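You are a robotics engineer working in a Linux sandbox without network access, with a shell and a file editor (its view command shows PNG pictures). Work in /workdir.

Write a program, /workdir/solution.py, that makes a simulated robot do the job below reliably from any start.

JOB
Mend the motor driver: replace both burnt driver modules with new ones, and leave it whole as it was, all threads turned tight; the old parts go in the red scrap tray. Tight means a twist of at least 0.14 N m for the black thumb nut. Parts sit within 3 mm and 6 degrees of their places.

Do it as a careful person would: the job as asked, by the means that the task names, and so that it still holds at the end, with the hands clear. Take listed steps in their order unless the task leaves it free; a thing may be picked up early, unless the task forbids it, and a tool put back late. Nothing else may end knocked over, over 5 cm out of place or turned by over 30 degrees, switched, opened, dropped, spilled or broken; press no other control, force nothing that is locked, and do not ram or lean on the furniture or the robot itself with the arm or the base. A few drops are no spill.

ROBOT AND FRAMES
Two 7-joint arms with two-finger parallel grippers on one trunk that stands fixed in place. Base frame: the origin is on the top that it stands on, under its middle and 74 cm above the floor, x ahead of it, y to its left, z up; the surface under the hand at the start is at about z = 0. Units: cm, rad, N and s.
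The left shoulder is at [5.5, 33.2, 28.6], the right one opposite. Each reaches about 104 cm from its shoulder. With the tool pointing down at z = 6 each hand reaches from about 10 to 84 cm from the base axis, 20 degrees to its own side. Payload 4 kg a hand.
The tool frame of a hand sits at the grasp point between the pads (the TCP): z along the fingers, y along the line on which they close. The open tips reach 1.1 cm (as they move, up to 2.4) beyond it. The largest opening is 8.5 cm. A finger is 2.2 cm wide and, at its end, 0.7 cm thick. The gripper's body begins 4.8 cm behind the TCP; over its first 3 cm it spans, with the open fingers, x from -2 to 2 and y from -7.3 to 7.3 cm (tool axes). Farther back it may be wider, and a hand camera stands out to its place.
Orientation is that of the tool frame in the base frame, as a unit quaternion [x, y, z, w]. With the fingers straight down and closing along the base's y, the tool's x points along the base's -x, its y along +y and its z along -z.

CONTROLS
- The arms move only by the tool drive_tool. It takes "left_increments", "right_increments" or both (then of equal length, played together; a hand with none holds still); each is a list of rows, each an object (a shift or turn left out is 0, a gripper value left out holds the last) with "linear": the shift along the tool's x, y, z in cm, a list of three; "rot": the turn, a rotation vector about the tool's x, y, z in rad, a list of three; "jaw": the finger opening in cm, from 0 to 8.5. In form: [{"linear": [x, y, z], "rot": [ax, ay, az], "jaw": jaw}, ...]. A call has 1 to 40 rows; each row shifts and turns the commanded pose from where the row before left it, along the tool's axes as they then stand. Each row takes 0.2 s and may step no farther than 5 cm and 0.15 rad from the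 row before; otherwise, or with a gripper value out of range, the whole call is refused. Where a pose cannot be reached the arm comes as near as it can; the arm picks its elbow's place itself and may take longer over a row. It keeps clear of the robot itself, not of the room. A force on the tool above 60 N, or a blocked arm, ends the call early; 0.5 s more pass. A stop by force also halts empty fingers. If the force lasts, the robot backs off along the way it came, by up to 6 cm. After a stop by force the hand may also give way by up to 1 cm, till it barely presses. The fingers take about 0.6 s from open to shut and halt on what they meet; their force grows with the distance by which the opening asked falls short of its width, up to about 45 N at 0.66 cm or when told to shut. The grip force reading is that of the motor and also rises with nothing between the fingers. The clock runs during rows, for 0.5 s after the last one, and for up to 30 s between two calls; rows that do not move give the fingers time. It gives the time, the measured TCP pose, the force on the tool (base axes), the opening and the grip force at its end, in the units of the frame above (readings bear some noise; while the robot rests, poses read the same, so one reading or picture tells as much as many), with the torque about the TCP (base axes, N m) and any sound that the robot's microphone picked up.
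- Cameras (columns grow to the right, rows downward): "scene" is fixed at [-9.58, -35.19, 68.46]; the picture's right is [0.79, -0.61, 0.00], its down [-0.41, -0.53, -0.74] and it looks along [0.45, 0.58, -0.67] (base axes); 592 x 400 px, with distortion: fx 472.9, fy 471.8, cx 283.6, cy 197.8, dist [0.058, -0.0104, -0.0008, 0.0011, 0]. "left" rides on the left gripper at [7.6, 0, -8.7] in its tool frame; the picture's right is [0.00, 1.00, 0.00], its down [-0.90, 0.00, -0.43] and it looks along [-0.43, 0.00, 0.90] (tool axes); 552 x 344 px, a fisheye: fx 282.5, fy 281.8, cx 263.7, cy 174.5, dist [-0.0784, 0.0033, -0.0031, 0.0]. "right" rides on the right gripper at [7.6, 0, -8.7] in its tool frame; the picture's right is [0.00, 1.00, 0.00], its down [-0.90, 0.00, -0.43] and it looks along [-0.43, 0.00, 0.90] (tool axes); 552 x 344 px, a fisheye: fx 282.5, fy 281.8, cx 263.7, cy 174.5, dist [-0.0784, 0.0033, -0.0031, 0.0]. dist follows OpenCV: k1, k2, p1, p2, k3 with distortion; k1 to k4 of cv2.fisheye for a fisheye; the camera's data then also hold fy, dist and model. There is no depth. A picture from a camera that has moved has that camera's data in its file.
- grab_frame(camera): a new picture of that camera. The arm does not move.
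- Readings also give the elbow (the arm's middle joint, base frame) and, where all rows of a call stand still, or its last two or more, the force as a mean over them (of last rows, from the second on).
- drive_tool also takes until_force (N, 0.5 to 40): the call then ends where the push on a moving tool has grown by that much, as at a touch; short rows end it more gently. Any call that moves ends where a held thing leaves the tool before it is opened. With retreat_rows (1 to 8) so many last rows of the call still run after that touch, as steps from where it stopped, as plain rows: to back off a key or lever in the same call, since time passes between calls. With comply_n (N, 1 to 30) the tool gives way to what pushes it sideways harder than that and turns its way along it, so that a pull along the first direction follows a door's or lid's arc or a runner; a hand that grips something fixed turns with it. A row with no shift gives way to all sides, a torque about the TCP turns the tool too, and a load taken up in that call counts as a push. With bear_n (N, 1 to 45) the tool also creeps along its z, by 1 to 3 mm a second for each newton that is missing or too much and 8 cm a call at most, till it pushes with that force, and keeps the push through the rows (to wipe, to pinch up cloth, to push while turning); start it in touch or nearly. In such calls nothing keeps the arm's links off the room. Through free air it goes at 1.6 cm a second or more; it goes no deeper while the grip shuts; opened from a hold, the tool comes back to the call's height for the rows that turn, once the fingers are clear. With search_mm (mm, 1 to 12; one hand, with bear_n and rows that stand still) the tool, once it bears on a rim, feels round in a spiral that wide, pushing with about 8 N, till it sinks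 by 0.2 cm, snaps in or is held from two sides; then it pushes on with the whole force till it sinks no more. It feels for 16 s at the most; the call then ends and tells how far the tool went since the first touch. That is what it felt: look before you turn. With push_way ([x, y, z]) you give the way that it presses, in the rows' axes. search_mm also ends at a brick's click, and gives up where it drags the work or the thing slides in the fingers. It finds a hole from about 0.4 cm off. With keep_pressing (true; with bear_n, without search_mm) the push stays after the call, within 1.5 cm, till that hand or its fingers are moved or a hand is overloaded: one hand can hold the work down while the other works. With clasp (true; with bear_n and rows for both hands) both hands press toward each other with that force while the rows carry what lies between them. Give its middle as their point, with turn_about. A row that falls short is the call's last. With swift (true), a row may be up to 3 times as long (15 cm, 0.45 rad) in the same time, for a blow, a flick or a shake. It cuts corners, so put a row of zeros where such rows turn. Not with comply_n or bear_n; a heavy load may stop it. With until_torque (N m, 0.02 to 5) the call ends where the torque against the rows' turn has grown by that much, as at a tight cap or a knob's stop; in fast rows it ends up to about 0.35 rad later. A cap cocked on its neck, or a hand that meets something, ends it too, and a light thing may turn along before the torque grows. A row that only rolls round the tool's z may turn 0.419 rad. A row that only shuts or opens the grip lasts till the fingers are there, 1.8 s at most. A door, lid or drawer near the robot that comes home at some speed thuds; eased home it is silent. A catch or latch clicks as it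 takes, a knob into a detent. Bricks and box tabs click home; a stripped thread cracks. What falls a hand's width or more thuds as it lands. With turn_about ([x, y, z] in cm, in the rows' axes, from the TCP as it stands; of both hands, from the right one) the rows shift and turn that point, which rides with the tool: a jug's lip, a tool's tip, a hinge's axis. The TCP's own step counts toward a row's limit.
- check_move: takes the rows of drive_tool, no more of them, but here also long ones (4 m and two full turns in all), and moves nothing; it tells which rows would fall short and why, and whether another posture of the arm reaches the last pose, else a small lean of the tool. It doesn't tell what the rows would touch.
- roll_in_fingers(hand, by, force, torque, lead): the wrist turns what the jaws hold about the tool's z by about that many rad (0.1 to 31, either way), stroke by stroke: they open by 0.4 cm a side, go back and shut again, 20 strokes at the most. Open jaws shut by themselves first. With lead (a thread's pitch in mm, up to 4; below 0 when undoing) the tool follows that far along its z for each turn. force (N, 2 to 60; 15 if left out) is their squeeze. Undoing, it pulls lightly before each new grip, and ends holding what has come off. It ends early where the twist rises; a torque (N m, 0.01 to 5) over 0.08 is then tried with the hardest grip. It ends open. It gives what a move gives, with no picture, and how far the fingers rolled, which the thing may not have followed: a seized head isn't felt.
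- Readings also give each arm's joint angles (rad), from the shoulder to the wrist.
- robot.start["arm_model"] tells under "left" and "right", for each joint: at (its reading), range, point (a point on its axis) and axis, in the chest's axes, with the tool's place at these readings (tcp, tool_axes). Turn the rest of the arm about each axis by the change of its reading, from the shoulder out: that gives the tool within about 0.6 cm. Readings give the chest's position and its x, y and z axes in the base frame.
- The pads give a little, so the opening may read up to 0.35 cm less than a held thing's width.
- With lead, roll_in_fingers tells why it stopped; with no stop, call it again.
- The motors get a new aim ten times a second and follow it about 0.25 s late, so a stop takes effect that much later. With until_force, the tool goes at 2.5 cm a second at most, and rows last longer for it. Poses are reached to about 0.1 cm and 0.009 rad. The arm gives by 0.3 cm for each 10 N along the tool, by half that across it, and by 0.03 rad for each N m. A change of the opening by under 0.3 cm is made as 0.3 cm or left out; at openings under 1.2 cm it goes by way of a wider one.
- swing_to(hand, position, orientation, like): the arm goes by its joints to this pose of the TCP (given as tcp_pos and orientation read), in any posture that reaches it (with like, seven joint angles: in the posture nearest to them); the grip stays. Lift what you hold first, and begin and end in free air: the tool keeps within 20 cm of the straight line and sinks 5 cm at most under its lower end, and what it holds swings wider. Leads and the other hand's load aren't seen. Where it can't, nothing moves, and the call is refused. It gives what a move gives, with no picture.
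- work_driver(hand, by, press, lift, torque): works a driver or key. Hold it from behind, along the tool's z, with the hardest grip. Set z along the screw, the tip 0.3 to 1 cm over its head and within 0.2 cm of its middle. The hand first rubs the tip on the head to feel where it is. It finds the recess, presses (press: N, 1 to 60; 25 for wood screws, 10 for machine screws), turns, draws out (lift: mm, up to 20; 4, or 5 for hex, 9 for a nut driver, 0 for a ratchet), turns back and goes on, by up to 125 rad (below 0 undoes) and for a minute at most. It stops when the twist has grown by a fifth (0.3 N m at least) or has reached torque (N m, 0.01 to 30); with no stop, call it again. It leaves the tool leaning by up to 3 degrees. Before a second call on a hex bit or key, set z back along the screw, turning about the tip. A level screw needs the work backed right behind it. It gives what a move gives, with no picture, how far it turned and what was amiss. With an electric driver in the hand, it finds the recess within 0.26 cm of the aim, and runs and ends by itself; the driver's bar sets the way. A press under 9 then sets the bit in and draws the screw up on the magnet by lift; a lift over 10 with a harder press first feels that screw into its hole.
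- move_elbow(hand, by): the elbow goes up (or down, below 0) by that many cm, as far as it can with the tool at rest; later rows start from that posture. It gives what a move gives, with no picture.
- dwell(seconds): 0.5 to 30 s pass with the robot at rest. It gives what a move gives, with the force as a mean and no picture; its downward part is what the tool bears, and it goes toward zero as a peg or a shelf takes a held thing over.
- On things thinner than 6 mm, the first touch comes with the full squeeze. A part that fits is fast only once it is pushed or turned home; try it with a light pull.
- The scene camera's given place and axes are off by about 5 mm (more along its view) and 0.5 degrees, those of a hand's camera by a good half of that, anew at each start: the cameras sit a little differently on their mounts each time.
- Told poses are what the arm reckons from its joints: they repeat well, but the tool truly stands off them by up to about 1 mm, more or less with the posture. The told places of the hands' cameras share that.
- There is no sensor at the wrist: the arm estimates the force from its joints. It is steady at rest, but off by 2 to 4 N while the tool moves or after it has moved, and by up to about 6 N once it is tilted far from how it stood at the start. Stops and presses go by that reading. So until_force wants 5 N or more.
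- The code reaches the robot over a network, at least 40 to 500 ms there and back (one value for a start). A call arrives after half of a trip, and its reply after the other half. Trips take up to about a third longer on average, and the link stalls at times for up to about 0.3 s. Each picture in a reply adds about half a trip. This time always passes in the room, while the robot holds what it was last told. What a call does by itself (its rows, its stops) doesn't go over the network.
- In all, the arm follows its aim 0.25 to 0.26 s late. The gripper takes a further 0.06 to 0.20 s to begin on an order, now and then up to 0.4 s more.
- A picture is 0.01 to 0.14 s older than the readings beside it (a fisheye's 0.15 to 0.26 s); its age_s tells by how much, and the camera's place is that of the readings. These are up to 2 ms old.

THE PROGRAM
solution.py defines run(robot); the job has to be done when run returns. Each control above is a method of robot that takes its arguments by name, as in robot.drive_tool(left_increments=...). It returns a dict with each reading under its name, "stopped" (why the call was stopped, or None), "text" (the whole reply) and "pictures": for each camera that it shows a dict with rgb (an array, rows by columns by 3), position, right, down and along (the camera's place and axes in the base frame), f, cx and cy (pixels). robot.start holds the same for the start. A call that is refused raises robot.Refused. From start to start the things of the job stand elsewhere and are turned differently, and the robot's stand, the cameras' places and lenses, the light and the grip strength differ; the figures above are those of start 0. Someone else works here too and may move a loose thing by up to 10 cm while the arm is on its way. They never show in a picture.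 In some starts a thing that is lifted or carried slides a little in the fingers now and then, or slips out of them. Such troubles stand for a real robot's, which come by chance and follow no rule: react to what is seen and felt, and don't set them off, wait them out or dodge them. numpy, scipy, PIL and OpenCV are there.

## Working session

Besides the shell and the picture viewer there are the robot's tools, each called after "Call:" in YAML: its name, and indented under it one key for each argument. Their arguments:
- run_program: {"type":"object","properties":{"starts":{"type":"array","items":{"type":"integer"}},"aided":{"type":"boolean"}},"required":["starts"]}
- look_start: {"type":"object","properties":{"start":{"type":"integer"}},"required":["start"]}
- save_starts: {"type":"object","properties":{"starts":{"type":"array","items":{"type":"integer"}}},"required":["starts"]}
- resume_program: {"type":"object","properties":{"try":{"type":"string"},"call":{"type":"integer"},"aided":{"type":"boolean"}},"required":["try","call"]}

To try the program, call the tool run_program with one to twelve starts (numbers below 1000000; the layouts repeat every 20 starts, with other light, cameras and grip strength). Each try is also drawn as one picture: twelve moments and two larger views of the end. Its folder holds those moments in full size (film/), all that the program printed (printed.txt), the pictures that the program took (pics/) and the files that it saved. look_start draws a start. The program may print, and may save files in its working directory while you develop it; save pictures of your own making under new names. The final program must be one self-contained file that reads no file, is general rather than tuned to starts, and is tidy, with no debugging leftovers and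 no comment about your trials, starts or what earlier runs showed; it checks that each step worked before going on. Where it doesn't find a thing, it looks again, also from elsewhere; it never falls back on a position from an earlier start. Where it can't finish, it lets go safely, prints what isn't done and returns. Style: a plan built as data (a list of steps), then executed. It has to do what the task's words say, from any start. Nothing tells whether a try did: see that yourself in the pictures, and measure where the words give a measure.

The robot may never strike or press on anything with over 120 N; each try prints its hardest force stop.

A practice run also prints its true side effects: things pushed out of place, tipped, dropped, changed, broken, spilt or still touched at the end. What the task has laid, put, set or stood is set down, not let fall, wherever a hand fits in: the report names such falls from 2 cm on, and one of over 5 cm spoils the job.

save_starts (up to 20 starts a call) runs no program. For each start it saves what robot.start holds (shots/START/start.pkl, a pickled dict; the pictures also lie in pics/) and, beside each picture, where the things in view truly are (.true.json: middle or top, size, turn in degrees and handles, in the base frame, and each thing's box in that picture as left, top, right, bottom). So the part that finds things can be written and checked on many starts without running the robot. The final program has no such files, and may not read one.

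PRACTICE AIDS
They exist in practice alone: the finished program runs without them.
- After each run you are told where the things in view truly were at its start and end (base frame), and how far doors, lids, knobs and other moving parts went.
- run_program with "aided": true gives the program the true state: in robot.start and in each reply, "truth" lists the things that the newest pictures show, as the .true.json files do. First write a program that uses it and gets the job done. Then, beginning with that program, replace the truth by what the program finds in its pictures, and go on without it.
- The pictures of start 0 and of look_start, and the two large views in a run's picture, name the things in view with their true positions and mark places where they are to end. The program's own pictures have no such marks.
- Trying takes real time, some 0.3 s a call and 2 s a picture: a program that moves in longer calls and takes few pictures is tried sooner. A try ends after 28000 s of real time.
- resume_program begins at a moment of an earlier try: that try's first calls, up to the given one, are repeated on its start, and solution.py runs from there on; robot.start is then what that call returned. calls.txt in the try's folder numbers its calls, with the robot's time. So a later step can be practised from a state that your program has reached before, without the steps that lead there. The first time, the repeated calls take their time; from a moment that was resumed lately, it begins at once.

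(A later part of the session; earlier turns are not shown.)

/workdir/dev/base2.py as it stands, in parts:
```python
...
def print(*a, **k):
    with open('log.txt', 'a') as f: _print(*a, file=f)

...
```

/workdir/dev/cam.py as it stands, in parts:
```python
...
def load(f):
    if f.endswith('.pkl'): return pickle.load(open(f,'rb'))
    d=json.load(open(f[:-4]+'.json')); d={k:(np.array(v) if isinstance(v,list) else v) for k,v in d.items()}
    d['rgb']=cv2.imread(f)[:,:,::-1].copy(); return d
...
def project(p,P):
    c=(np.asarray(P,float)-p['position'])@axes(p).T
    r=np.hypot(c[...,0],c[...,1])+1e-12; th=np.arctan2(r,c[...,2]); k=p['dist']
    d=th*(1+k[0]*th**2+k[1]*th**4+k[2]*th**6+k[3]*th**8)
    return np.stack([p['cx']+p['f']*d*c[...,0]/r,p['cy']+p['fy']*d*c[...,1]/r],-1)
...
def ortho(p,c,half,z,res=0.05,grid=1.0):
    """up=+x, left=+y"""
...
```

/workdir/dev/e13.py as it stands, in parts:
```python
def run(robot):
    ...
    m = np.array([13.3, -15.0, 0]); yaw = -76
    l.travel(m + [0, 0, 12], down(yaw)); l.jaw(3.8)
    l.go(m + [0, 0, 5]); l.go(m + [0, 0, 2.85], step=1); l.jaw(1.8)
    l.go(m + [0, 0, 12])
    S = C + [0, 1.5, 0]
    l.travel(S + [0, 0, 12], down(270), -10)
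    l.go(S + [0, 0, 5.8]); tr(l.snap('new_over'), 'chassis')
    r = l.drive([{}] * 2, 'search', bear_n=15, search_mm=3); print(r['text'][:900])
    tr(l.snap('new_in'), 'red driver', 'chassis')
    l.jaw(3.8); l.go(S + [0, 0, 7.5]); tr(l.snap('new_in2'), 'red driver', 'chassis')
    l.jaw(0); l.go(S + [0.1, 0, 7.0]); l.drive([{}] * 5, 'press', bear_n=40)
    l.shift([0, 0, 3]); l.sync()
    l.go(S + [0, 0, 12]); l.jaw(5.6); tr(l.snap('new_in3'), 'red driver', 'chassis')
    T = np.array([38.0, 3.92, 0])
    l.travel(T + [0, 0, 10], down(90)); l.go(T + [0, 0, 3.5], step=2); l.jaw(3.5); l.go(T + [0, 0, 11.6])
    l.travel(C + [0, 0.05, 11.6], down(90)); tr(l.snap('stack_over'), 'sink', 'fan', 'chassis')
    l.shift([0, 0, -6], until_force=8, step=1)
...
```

View /workdir/tmp/m.png

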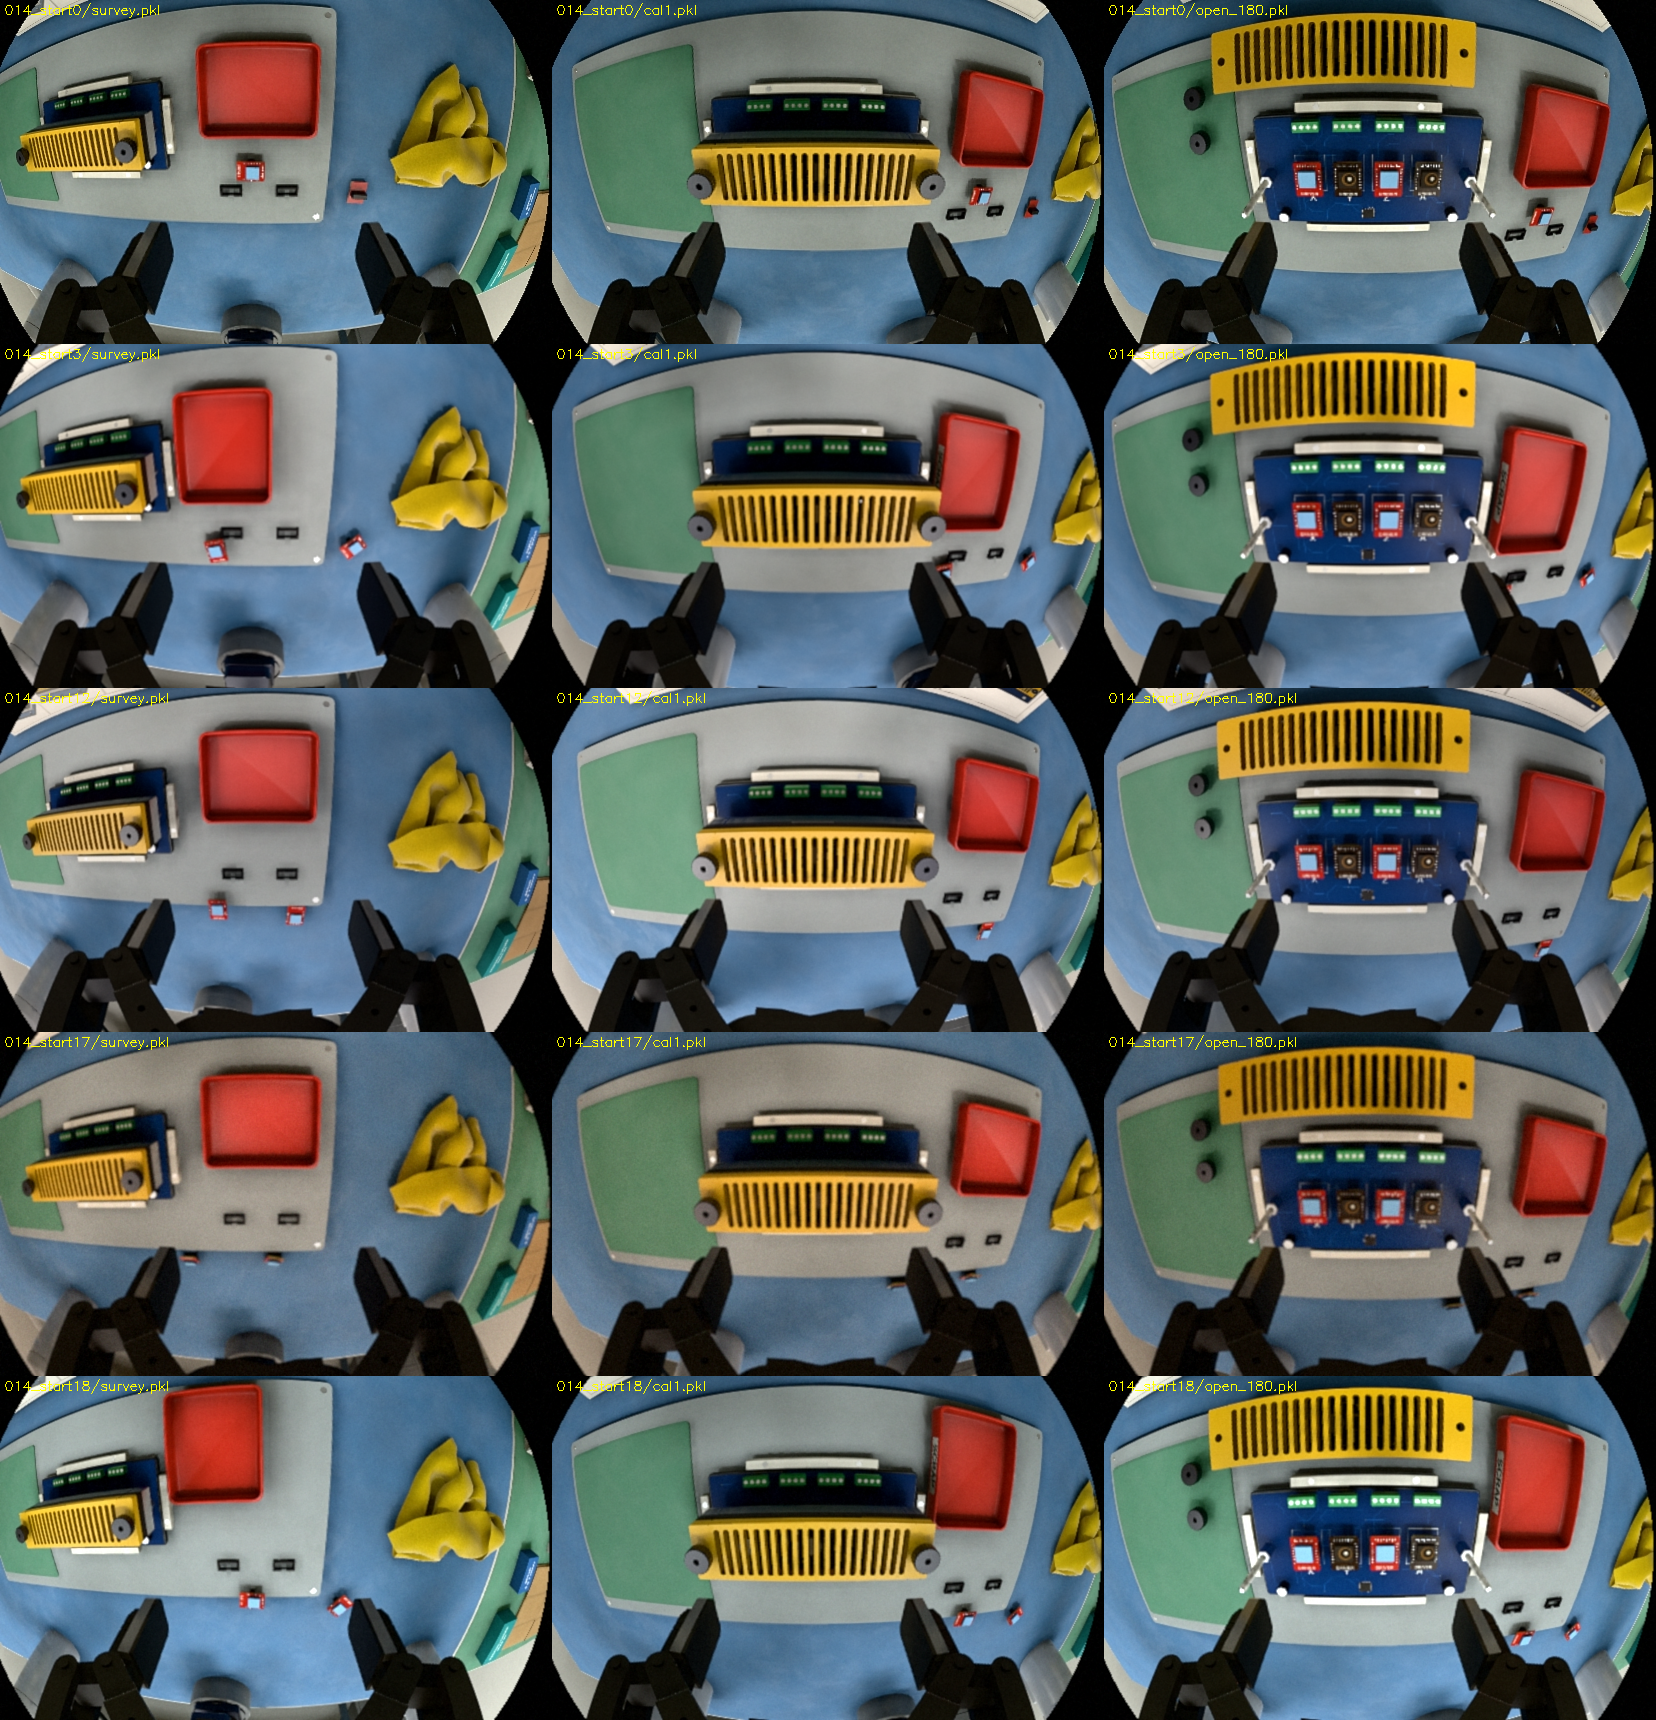

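View /workdir/tmp/m2.png

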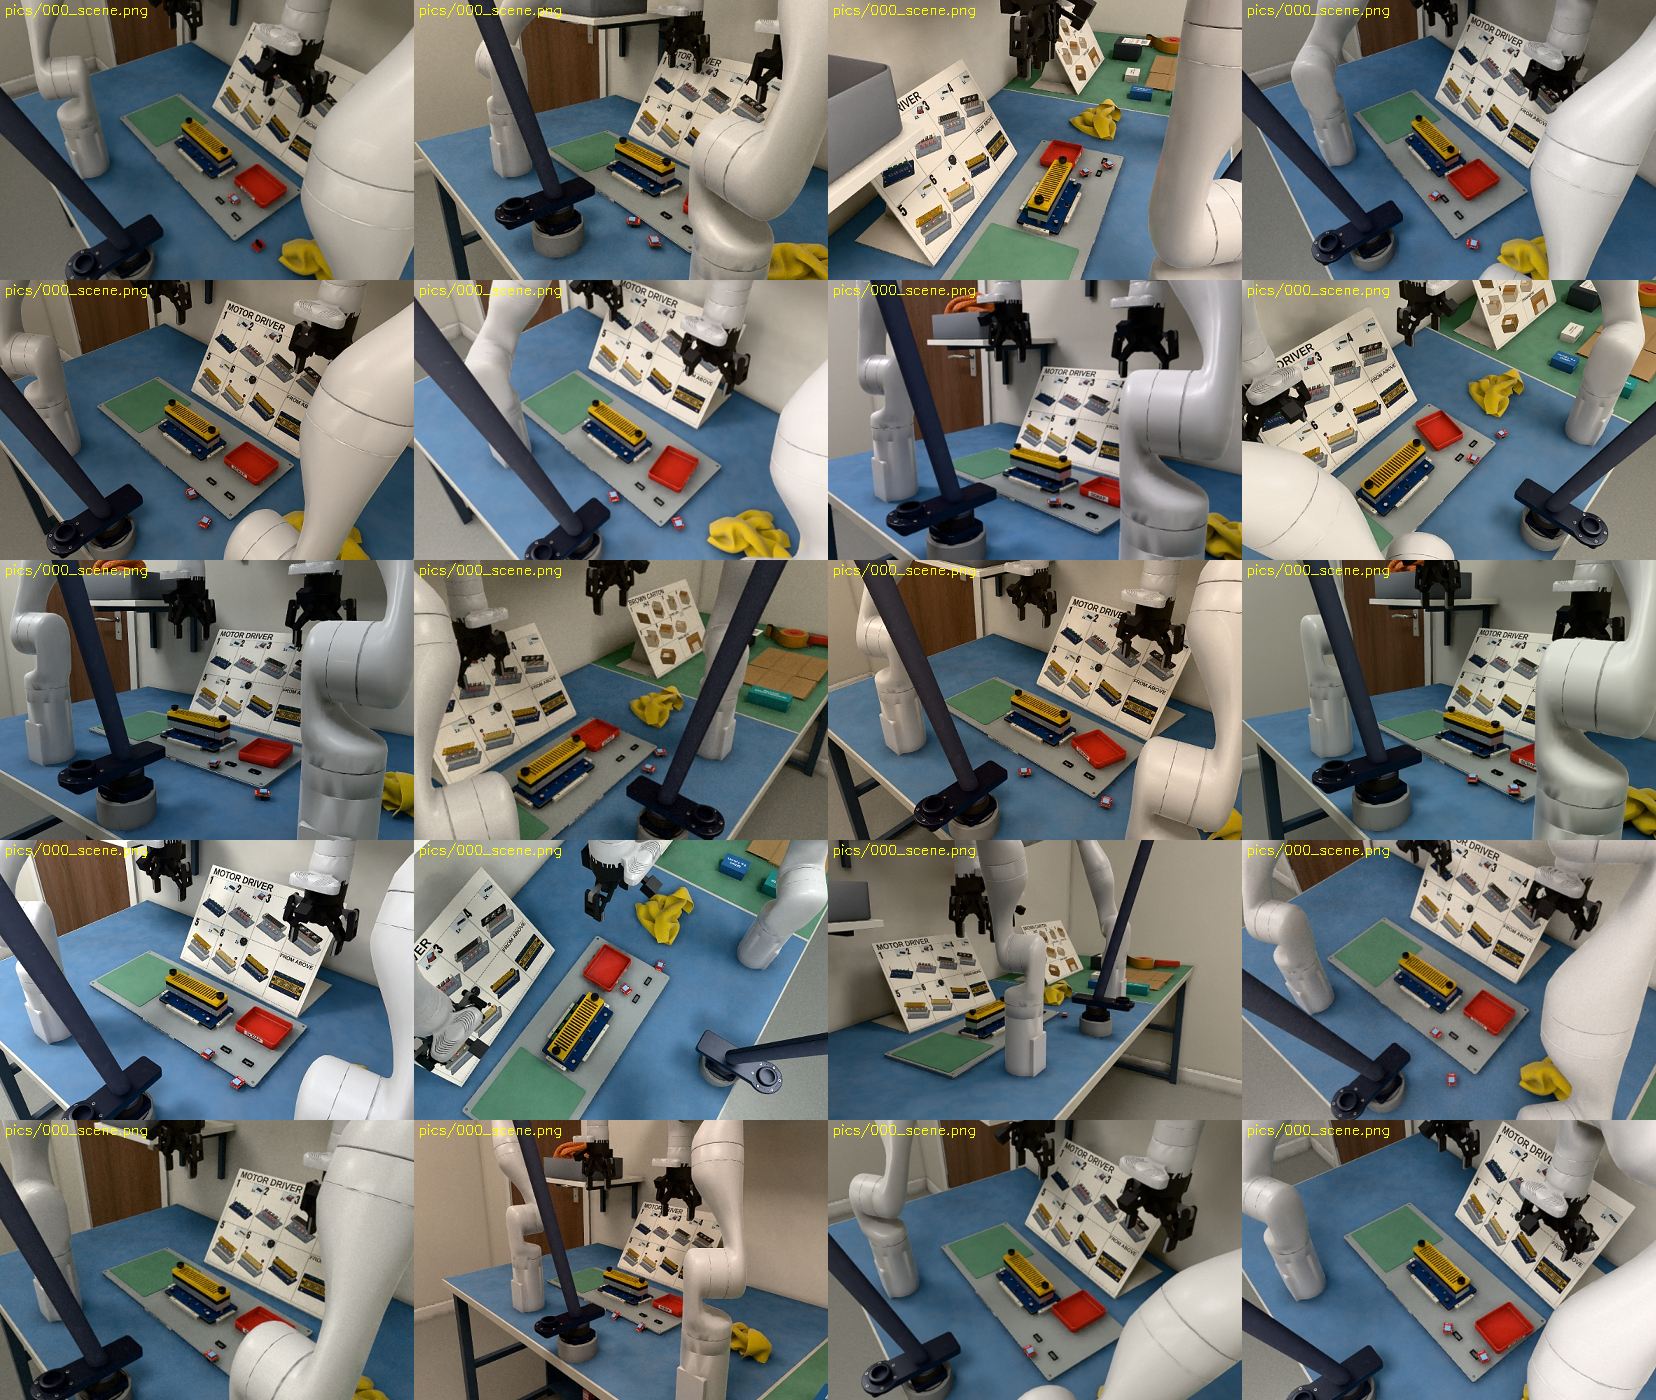

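```bash
cd /workdir; cat > tmp/crop.py <<'EOF'
import sys; sys.path.insert(0,'dev')
from cam import *
ims=[]
for s in [0,3,9,12,17,18]:
    for i in (0,1):
        for y in (180,250):
            p=load(f'runs/014_start{s}/mod{i}_{y}.pkl')
            ms=[t for t in p['truth'] if 'red driver' in t['name']]
            uv=[project(p,t['centre']) for t in ms]
            k=int(np.argmin([np.linalg.norm(u-[p['cx'],p['cy']]) for u in uv])); u=uv[k].round().astype(int)
            im=cv2.resize(np.ascontiguousarray(p['rgb'][u[1]-42:u[1]+42,u[0]-42:u[0]+42,::-1]),None,fx=3.3,fy=3.3,interpolation=cv2.INTER_CUBIC)
            cv2.putText(im,f"{s} m{i} {y} yaw{ms[k]['yaw']} t{ms[k]['tilt']} z{ms[k]['centre'][2]}",(4,14),0,0.45,(0,255,255),1)
            ims.append(im)
cv2.imwrite('tmp/m.png',np.vstack([np.hstack(ims[i:i+6]) for i in range(0,24,6)]))
EOF
python3 tmp/crop.py; python3 - <<'EOF'
import json,pickle,numpy as np
for s in range(20):
    st=pickle.load(open(f'/workdir/shots/{s}/start.pkl','rb'))
    T=[]
    for s2 in (s,s+20):
      for c in ('scene','left','right'):
        j=json.load(open(f'/workdir/shots/{s2}/pics/000_{c}.true.json'))
        T+= j if isinstance(j,list) else j.get('things',j)
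    C=[t for t in T if 'chassis' in t['name']][0]['centre']
    seen=set(); out=[]
    for t in T:
        if ('red driver' in t['name'] or 'tray' in t['name']) and 'centre' in t:
            k=(t['name'][4:9],round(t['centre'][0]-C[0],1),round(t['centre'][1]-C[1],1),t['centre'][2],t['yaw'],t['tilt'])
            if k not in seen and not(k[0]=='drive' and abs(k[2])<6): seen.add(k); out.append(k)
    print(s,C,out)
EOF
```

```text
0 [33.5, 17.0, 4.6] [('drive', -4.8, -17.7, 1.8, 178.0, 0), ('drive', -8.2, -29.8, 0.8, 86.0, 180), ('scrap', 3.5, -18.5, 2.1, -90.0, 0)]
1 [28.5, 7.0, 4.6] [('drive', -14.1, -12.5, 0.8, 45.0, 0), ('drive', -15.1, -19.8, 0.8, 147.0, 0), ('scrap', 2.3, -19.6, 2.1, -61.0, 0)]
2 [33.5, 7.0, 4.6] [('drive', -4.3, -13.6, 1.8, 137.0, 0), ('drive', -9.1, -19.1, 1.8, 139.0, 0), ('scrap', 3.5, -18.5, 2.1, -90.0, 0)]
3 [28.5, 17.0, 4.6] [('drive', -9.3, -13.8, 1.8, -79.0, 0), ('drive', -9.5, -29.3, 0.8, -140.0, 0), ('scrap', 2.1, -15.2, 2.1, 180.0, 0)]
4 [33.5, 12.0, 4.6] [('drive', -13.5, -14.7, 0.8, 160.0, 0), ('drive', -16.6, -22.6, 0.8, -71.0, 0), ('scrap', 3.5, -18.5, 2.1, -90.0, 0)]
5 [28.5, 17.0, 4.6] [('drive', -14.0, -12.9, 0.8, -29.0, 0), ('drive', -8.7, -28.1, 0.8, 148.0, 0), ('scrap', 1.9, -18.2, 2.1, 12.0, 0)]
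6 [33.5, 12.0, 4.6] [('drive', -9.2, -12.9, 1.8, 47.0, 0), ('drive', -3.6, -28.9, 0.8, -51.0, 0), ('scrap', 3.5, -18.5, 2.1, -90.0, 0)]
7 [33.5, 12.0, 4.6] [('drive', -10.8, -16.9, 1.8, 99.0, 0), ('drive', -11.3, -29.5, 0.8, -17.0, 0), ('scrap', 2.1, -18.8, 2.1, -17.0, 0)]
8 [33.5, 12.0, 4.6] [('drive', -10.8, -13.5, 1.8, 103.0, 0), ('drive', -14.3, -27.2, 0.8, -148.0, 0), ('scrap', 1.3, -19.1, 2.1, -174.0, 0)]
9 [28.5, 2.0, 4.6] [('drive', -15.2, -17.0, 0.8, -76.0, 0), ('drive', -13.9, -24.2, 0.8, -39.0, 0), ('scrap', 3.5, -18.5, 2.1, -90.0, 0)]
10 [33.5, 12.0, 4.6] [('drive', -16.3, -9.7, 0.8, 49.0, 0), ('drive', -11.5, -28.4, 0.8, 111.0, 0), ('scrap', 1.2, -17.9, 2.1, -109.0, 0)]
11 [33.5, 12.0, 4.6] [('drive', -13.2, -13.9, 0.8, -46.0, 0), ('drive', -11.6, -23.4, 1.8, -43.0, 0), ('scrap', 3.5, -18.5, 2.1, -90.0, 0)]
12 [33.5, 12.0, 4.6] [('drive', -11.8, -13.6, 1.8, -90.0, 0), ('drive', -13.3, -22.8, 0.8, 87.0, 0), ('scrap', 3.5, -18.5, 2.1, -90.0, 0)]
13 [33.5, 12.0, 4.6] [('drive', -4.0, -16.0, 1.8, -105.0, 0), ('drive', -7.9, -27.2, 0.8, -168.0, 0), ('scrap', 3.5, -18.5, 2.1, -90.0, 0)]
14 [28.5, 17.0, 4.6] [('drive', -13.7, -8.2, 0.8, 160.0, 0), ('drive', -14.7, -23.9, 0.8, 26.0, 0), ('scrap', 3.5, -18.5, 2.1, -90.0, 0)]
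15 [28.5, 12.0, 4.6] [('drive', -10.2, -11.9, 1.8, 0.0, 0), ('drive', -16.7, -22.4, 0.8, 131.0, 0), ('scrap', 3.5, -18.5, 2.1, -90.0, 0)]
16 [33.5, 12.0, 4.6] [('drive', -11.9, -17.3, 1.8, 178.0, 0), ('drive', -11.8, -29.4, 0.8, -106.0, 180), ('scrap', 3.5, -18.5, 2.1, -90.0, 0)]
17 [33.5, 17.0, 4.6] [('drive', -13.3, -9.5, 0.8, 90.0, 42), ('drive', -13.1, -19.9, 0.8, -101.0, 42), ('scrap', 3.5, -18.5, 2.1, -90.0, 0)]
18 [33.5, 12.0, 4.6] [('drive', -11.6, -18.0, 1.8, 175.0, 0), ('drive', -13.5, -28.7, 0.8, 46.0, 0), ('scrap', 5.6, -14.8, 2.1, -180.0, 0)]
19 [33.5, 12.0, 4.6] [('drive', -8.3, -12.9, 1.8, 135.0, 0), ('drive', -6.8, -23.4, 1.8, 165.0, 0), ('scrap', 2.1, -20.9, 2.1, -5.0, 0)]
```

View /workdir/tmp/m.png

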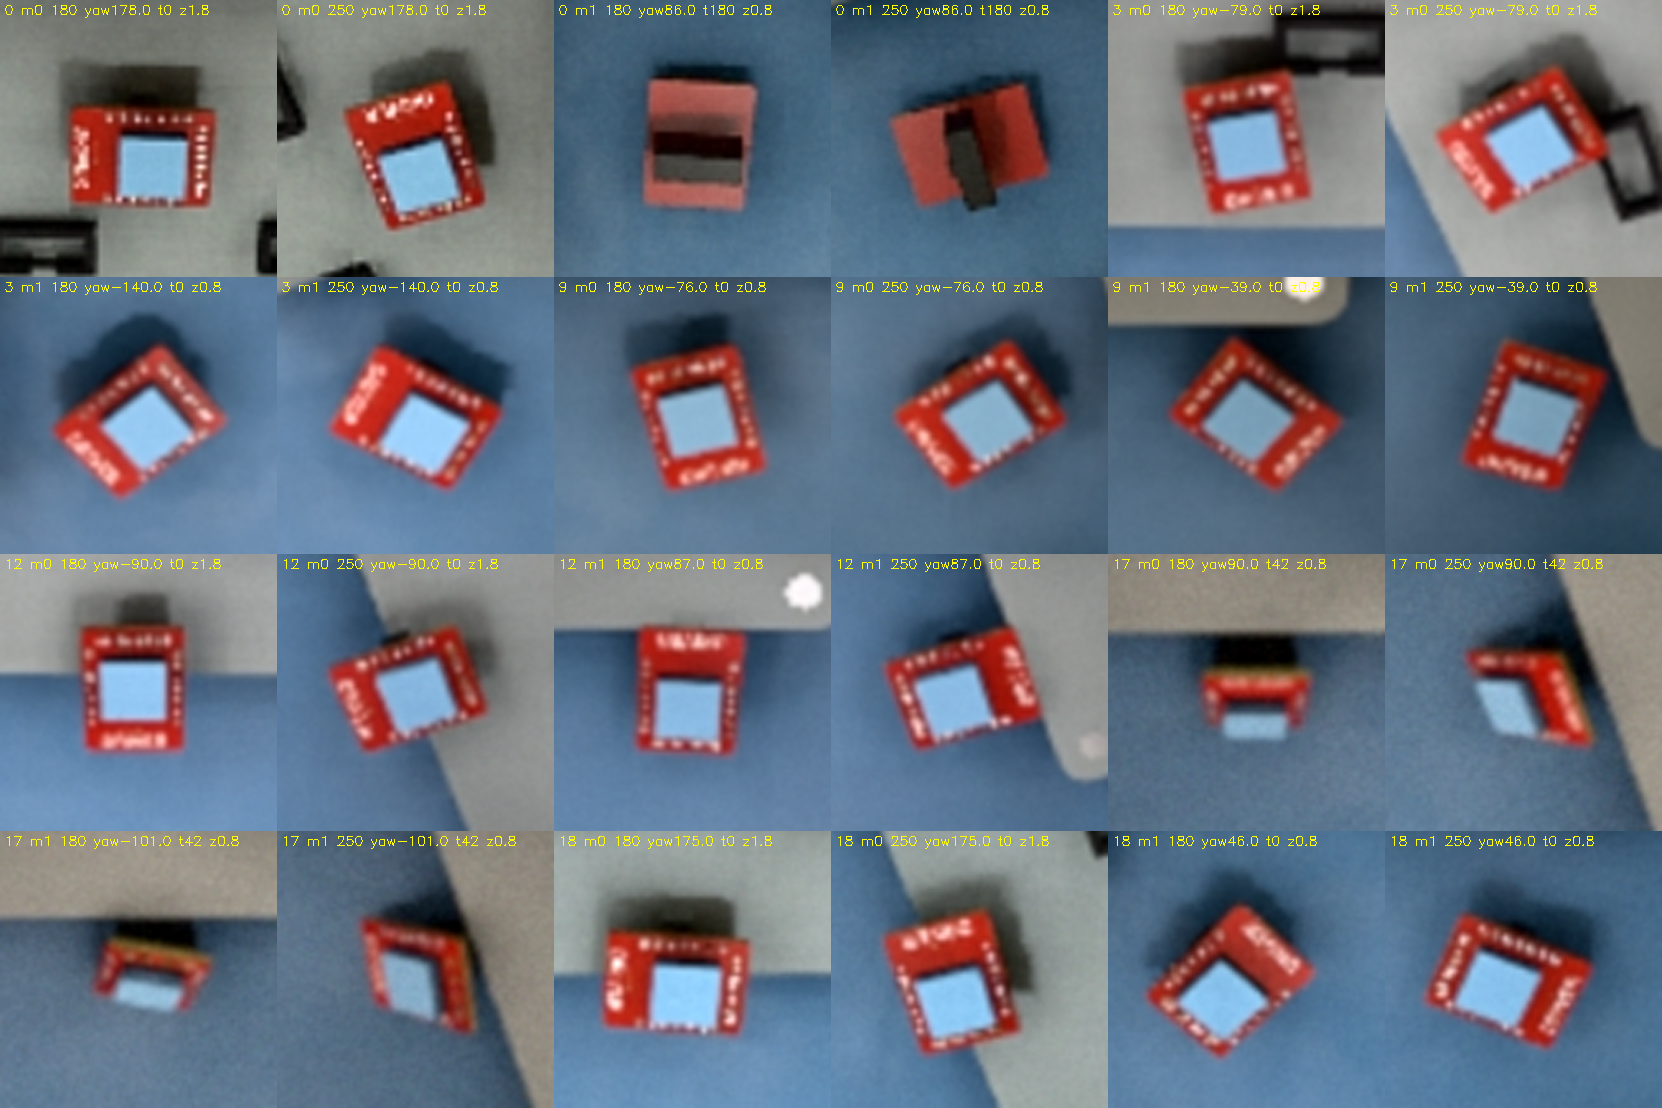

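```bash
cd /workdir; cat > tmp/g.py <<'EOF'
import sys; sys.path.insert(0,'dev')
from cam import *
ims=[]
for f in ['runs/014_start0/stack_top.pkl','runs/014_start18/open_180.pkl','runs/014_start17/cal2.pkl']:
    p=load(f); t=[t for t in p['truth'] if 'guard' in t['name']][0]
    c=np.array(t['centre']); z=t['foot_top_z'][1]
    im=ortho(p,c,(3.2,10),z,res=0.0125); ims.append(im)
cv2.imwrite('tmp/m.png',np.vstack(ims))
import json
for s in range(40):
    o=[]
    for c in ('scene','left','right'):
        j=json.load(open(f'shots/{s}/pics/000_{c}.true.json')); j=j if isinstance(j,list) else j.get('things',j)
        g=[t for t in j if 'guard' in t['name']]
        o.append(g[0].get('box') if g else None)
    st=pickle.load(open(f'shots/{s}/start.pkl','rb'))
    print(s,o,np.round(st['left_tcp_pos']),np.round(st['right_tcp_pos']))
EOF
python3 tmp/g.py
```

```text
0 [[259, 170, 331, 229], [53, 46, 173, 104], [355, 70, 472, 122]] [40. 37. 29.] [37. -3. 30.]
1 [[287, 200, 373, 247], [80, -101, 258, -29], [409, -12, 525, 76]] [52. 16. 24.] [ 42. -18.  24.]
2 [[285, 228, 349, 302], [160, 77, 283, 113], [373, 17, 494, 86]] [35. 13. 37.] [ 44. -14.  27.]
3 [[242, 167, 310, 227], [4, -56, 128, 40], [381, -49, 516, 47]] [48. 42. 24.] [46. -4. 24.]
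4 [[235, 172, 314, 229], [92, 59, 223, 108], [409, 32, 506, 94]] [38. 25. 31.] [ 43. -16.  29.]
5 [[249, 172, 332, 235], [14, -35, 145, 56], [349, 21, 481, 88]] [44. 39. 24.] [38. -1. 26.]
6 [[260, 238, 348, 269], [85, 61, 214, 111], [366, 2, 490, 73]] [38. 26. 31.] [45. -9. 28.]
7 [[169, 228, 262, 310], [40, -22, 193, 61], [389, 15, 502, 85]] [47. 28. 24.] [ 45. -11.  27.]
8 [[239, 212, 329, 240], [105, 29, 269, 86], [406, 23, 512, 93]] [41. 20. 27.] [ 44. -14.  26.]
9 [[147, 252, 245, 320], [127, -57, 330, -3], [364, 77, 460, 119]] [46.  6. 24.] [ 31. -22.  37.]
10 [[261, 188, 347, 235], [46, -30, 204, 52], [380, 3, 507, 83]] [47. 27. 24.] [45. -9. 24.]
11 [[288, 214, 374, 248], [132, 113, 251, 147], [385, 7, 510, 86]] [30. 22. 35.] [ 45. -10.  24.]
12 [[236, 186, 326, 238], [32, 4, 166, 80], [404, 11, 520, 91]] [45. 31. 24.] [ 45. -11.  24.]
13 [[190, 217, 271, 315], [36, -10, 182, 71], [356, 73, 467, 122]] [46. 29. 24.] [37. -8. 31.]
14 [[196, 228, 253, 257], [124, 114, 254, 153], [368, 24, 493, 93]] [26. 27. 32.] [37. -3. 26.]
15 [[224, 160, 307, 222], [41, -66, 202, 22], [386, -21, 503, 57]] [47. 27. 24.] [ 44. -12.  27.]
16 [[246, 206, 329, 259], [96, 57, 227, 104], [419, 31, 518, 98]] [39. 25. 32.] [ 43. -15.  26.]
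17 [[270, 214, 334, 240], [117, 86, 230, 124], [336, 65, 457, 115]] [34. 31. 37.] [38. -0. 31.]
18 [[250, 186, 323, 251], [113, 36, 256, 86], [388, 25, 490, 85]] [41. 21. 31.] [ 44. -13.  31.]
19 [[245, 172, 325, 245], [65, -32, 226, 42], [370, 1, 502, 79]] [48. 25. 26.] [45. -8. 24.]
20 [[272, 217, 344, 302], [52, 18, 192, 86], [359, 69, 479, 124]] [43. 33. 27.] [38. -3. 27.]
21 [[270, 228, 359, 256], [109, -33, 278, 26], [388, -30, 517, 61]] [44. 15. 27.] [ 44. -15.  24.]
22 [[271, 182, 343, 269], [139, 84, 260, 122], [394, 30, 500, 95]] [34. 17. 37.] [ 42. -18.  29.]
23 [[249, 214, 333, 245], [118, 106, 267, 151], [375, -48, 511, 44]] [28. 26. 27.] [46. -4. 24.]
24 [[243, 223, 310, 284], [44, -59, 188, 23], [369, 79, 471, 124]] [53. 30. 26.] [ 36. -11.  34.]
25 [[265, 208, 346, 243], [107, 123, 251, 166], [324, 20, 461, 81]] [26. 27. 27.] [38.  1. 29.]
26 [[265, 180, 344, 246], [39, -23, 168, 52], [371, 9, 487, 74]] [49. 32. 27.] [ 45. -10.  30.]
27 [[264, 150, 330, 223], [105, 34, 255, 87], [392, 16, 500, 83]] [41. 21. 29.] [ 44. -12.  29.]
28 [[271, 149, 344, 219], [170, 85, 296, 120], [361, 74, 468, 121]] [34. 16. 37.] [ 36. -10.  32.]
29 [[148, 241, 246, 318], [71, -50, 248, 26], [436, -29, 534, 59]] [44. 12. 24.] [ 46. -28.  24.]
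30 [[254, 213, 343, 243], [37, -45, 161, 31], [361, 0, 488, 72]] [53. 34. 30.] [45. -8. 27.]
31 [[273, 218, 361, 252], [162, 93, 285, 128], [386, 23, 490, 84]] [33. 18. 37.] [ 44. -13.  31.]
32 [[250, 199, 339, 240], [31, -3, 172, 77], [371, 81, 467, 123]] [45. 30. 24.] [ 35. -12.  35.]
33 [[200, 155, 255, 224], [96, 51, 231, 100], [398, 25, 500, 88]] [39. 25. 31.] [ 44. -14.  29.]
34 [[248, 177, 339, 228], [0, 162, 48, 187], [328, 16, 481, 90]] [20. 64. 31.] [38.  2. 24.]
35 [[240, 184, 321, 232], [34, -83, 188, 8], [372, -43, 509, 48]] [51. 29. 24.] [45. -9. 24.]
36 [[274, 161, 331, 225], [159, 93, 285, 129], [370, 11, 483, 73]] [33. 18. 37.] [ 45. -10.  30.]
37 [[240, 188, 328, 245], [112, 89, 226, 128], [362, -9, 500, 73]] [34. 31. 37.] [46. -2. 24.]
38 [[236, 163, 313, 225], [40, -28, 197, 57], [399, 22, 502, 87]] [47. 27. 24.] [ 44. -13.  29.]
39 [[235, 201, 324, 253], [176, 88, 301, 121], [391, 6, 513, 86]] [34. 16. 37.] [ 45. -10.  24.]
```

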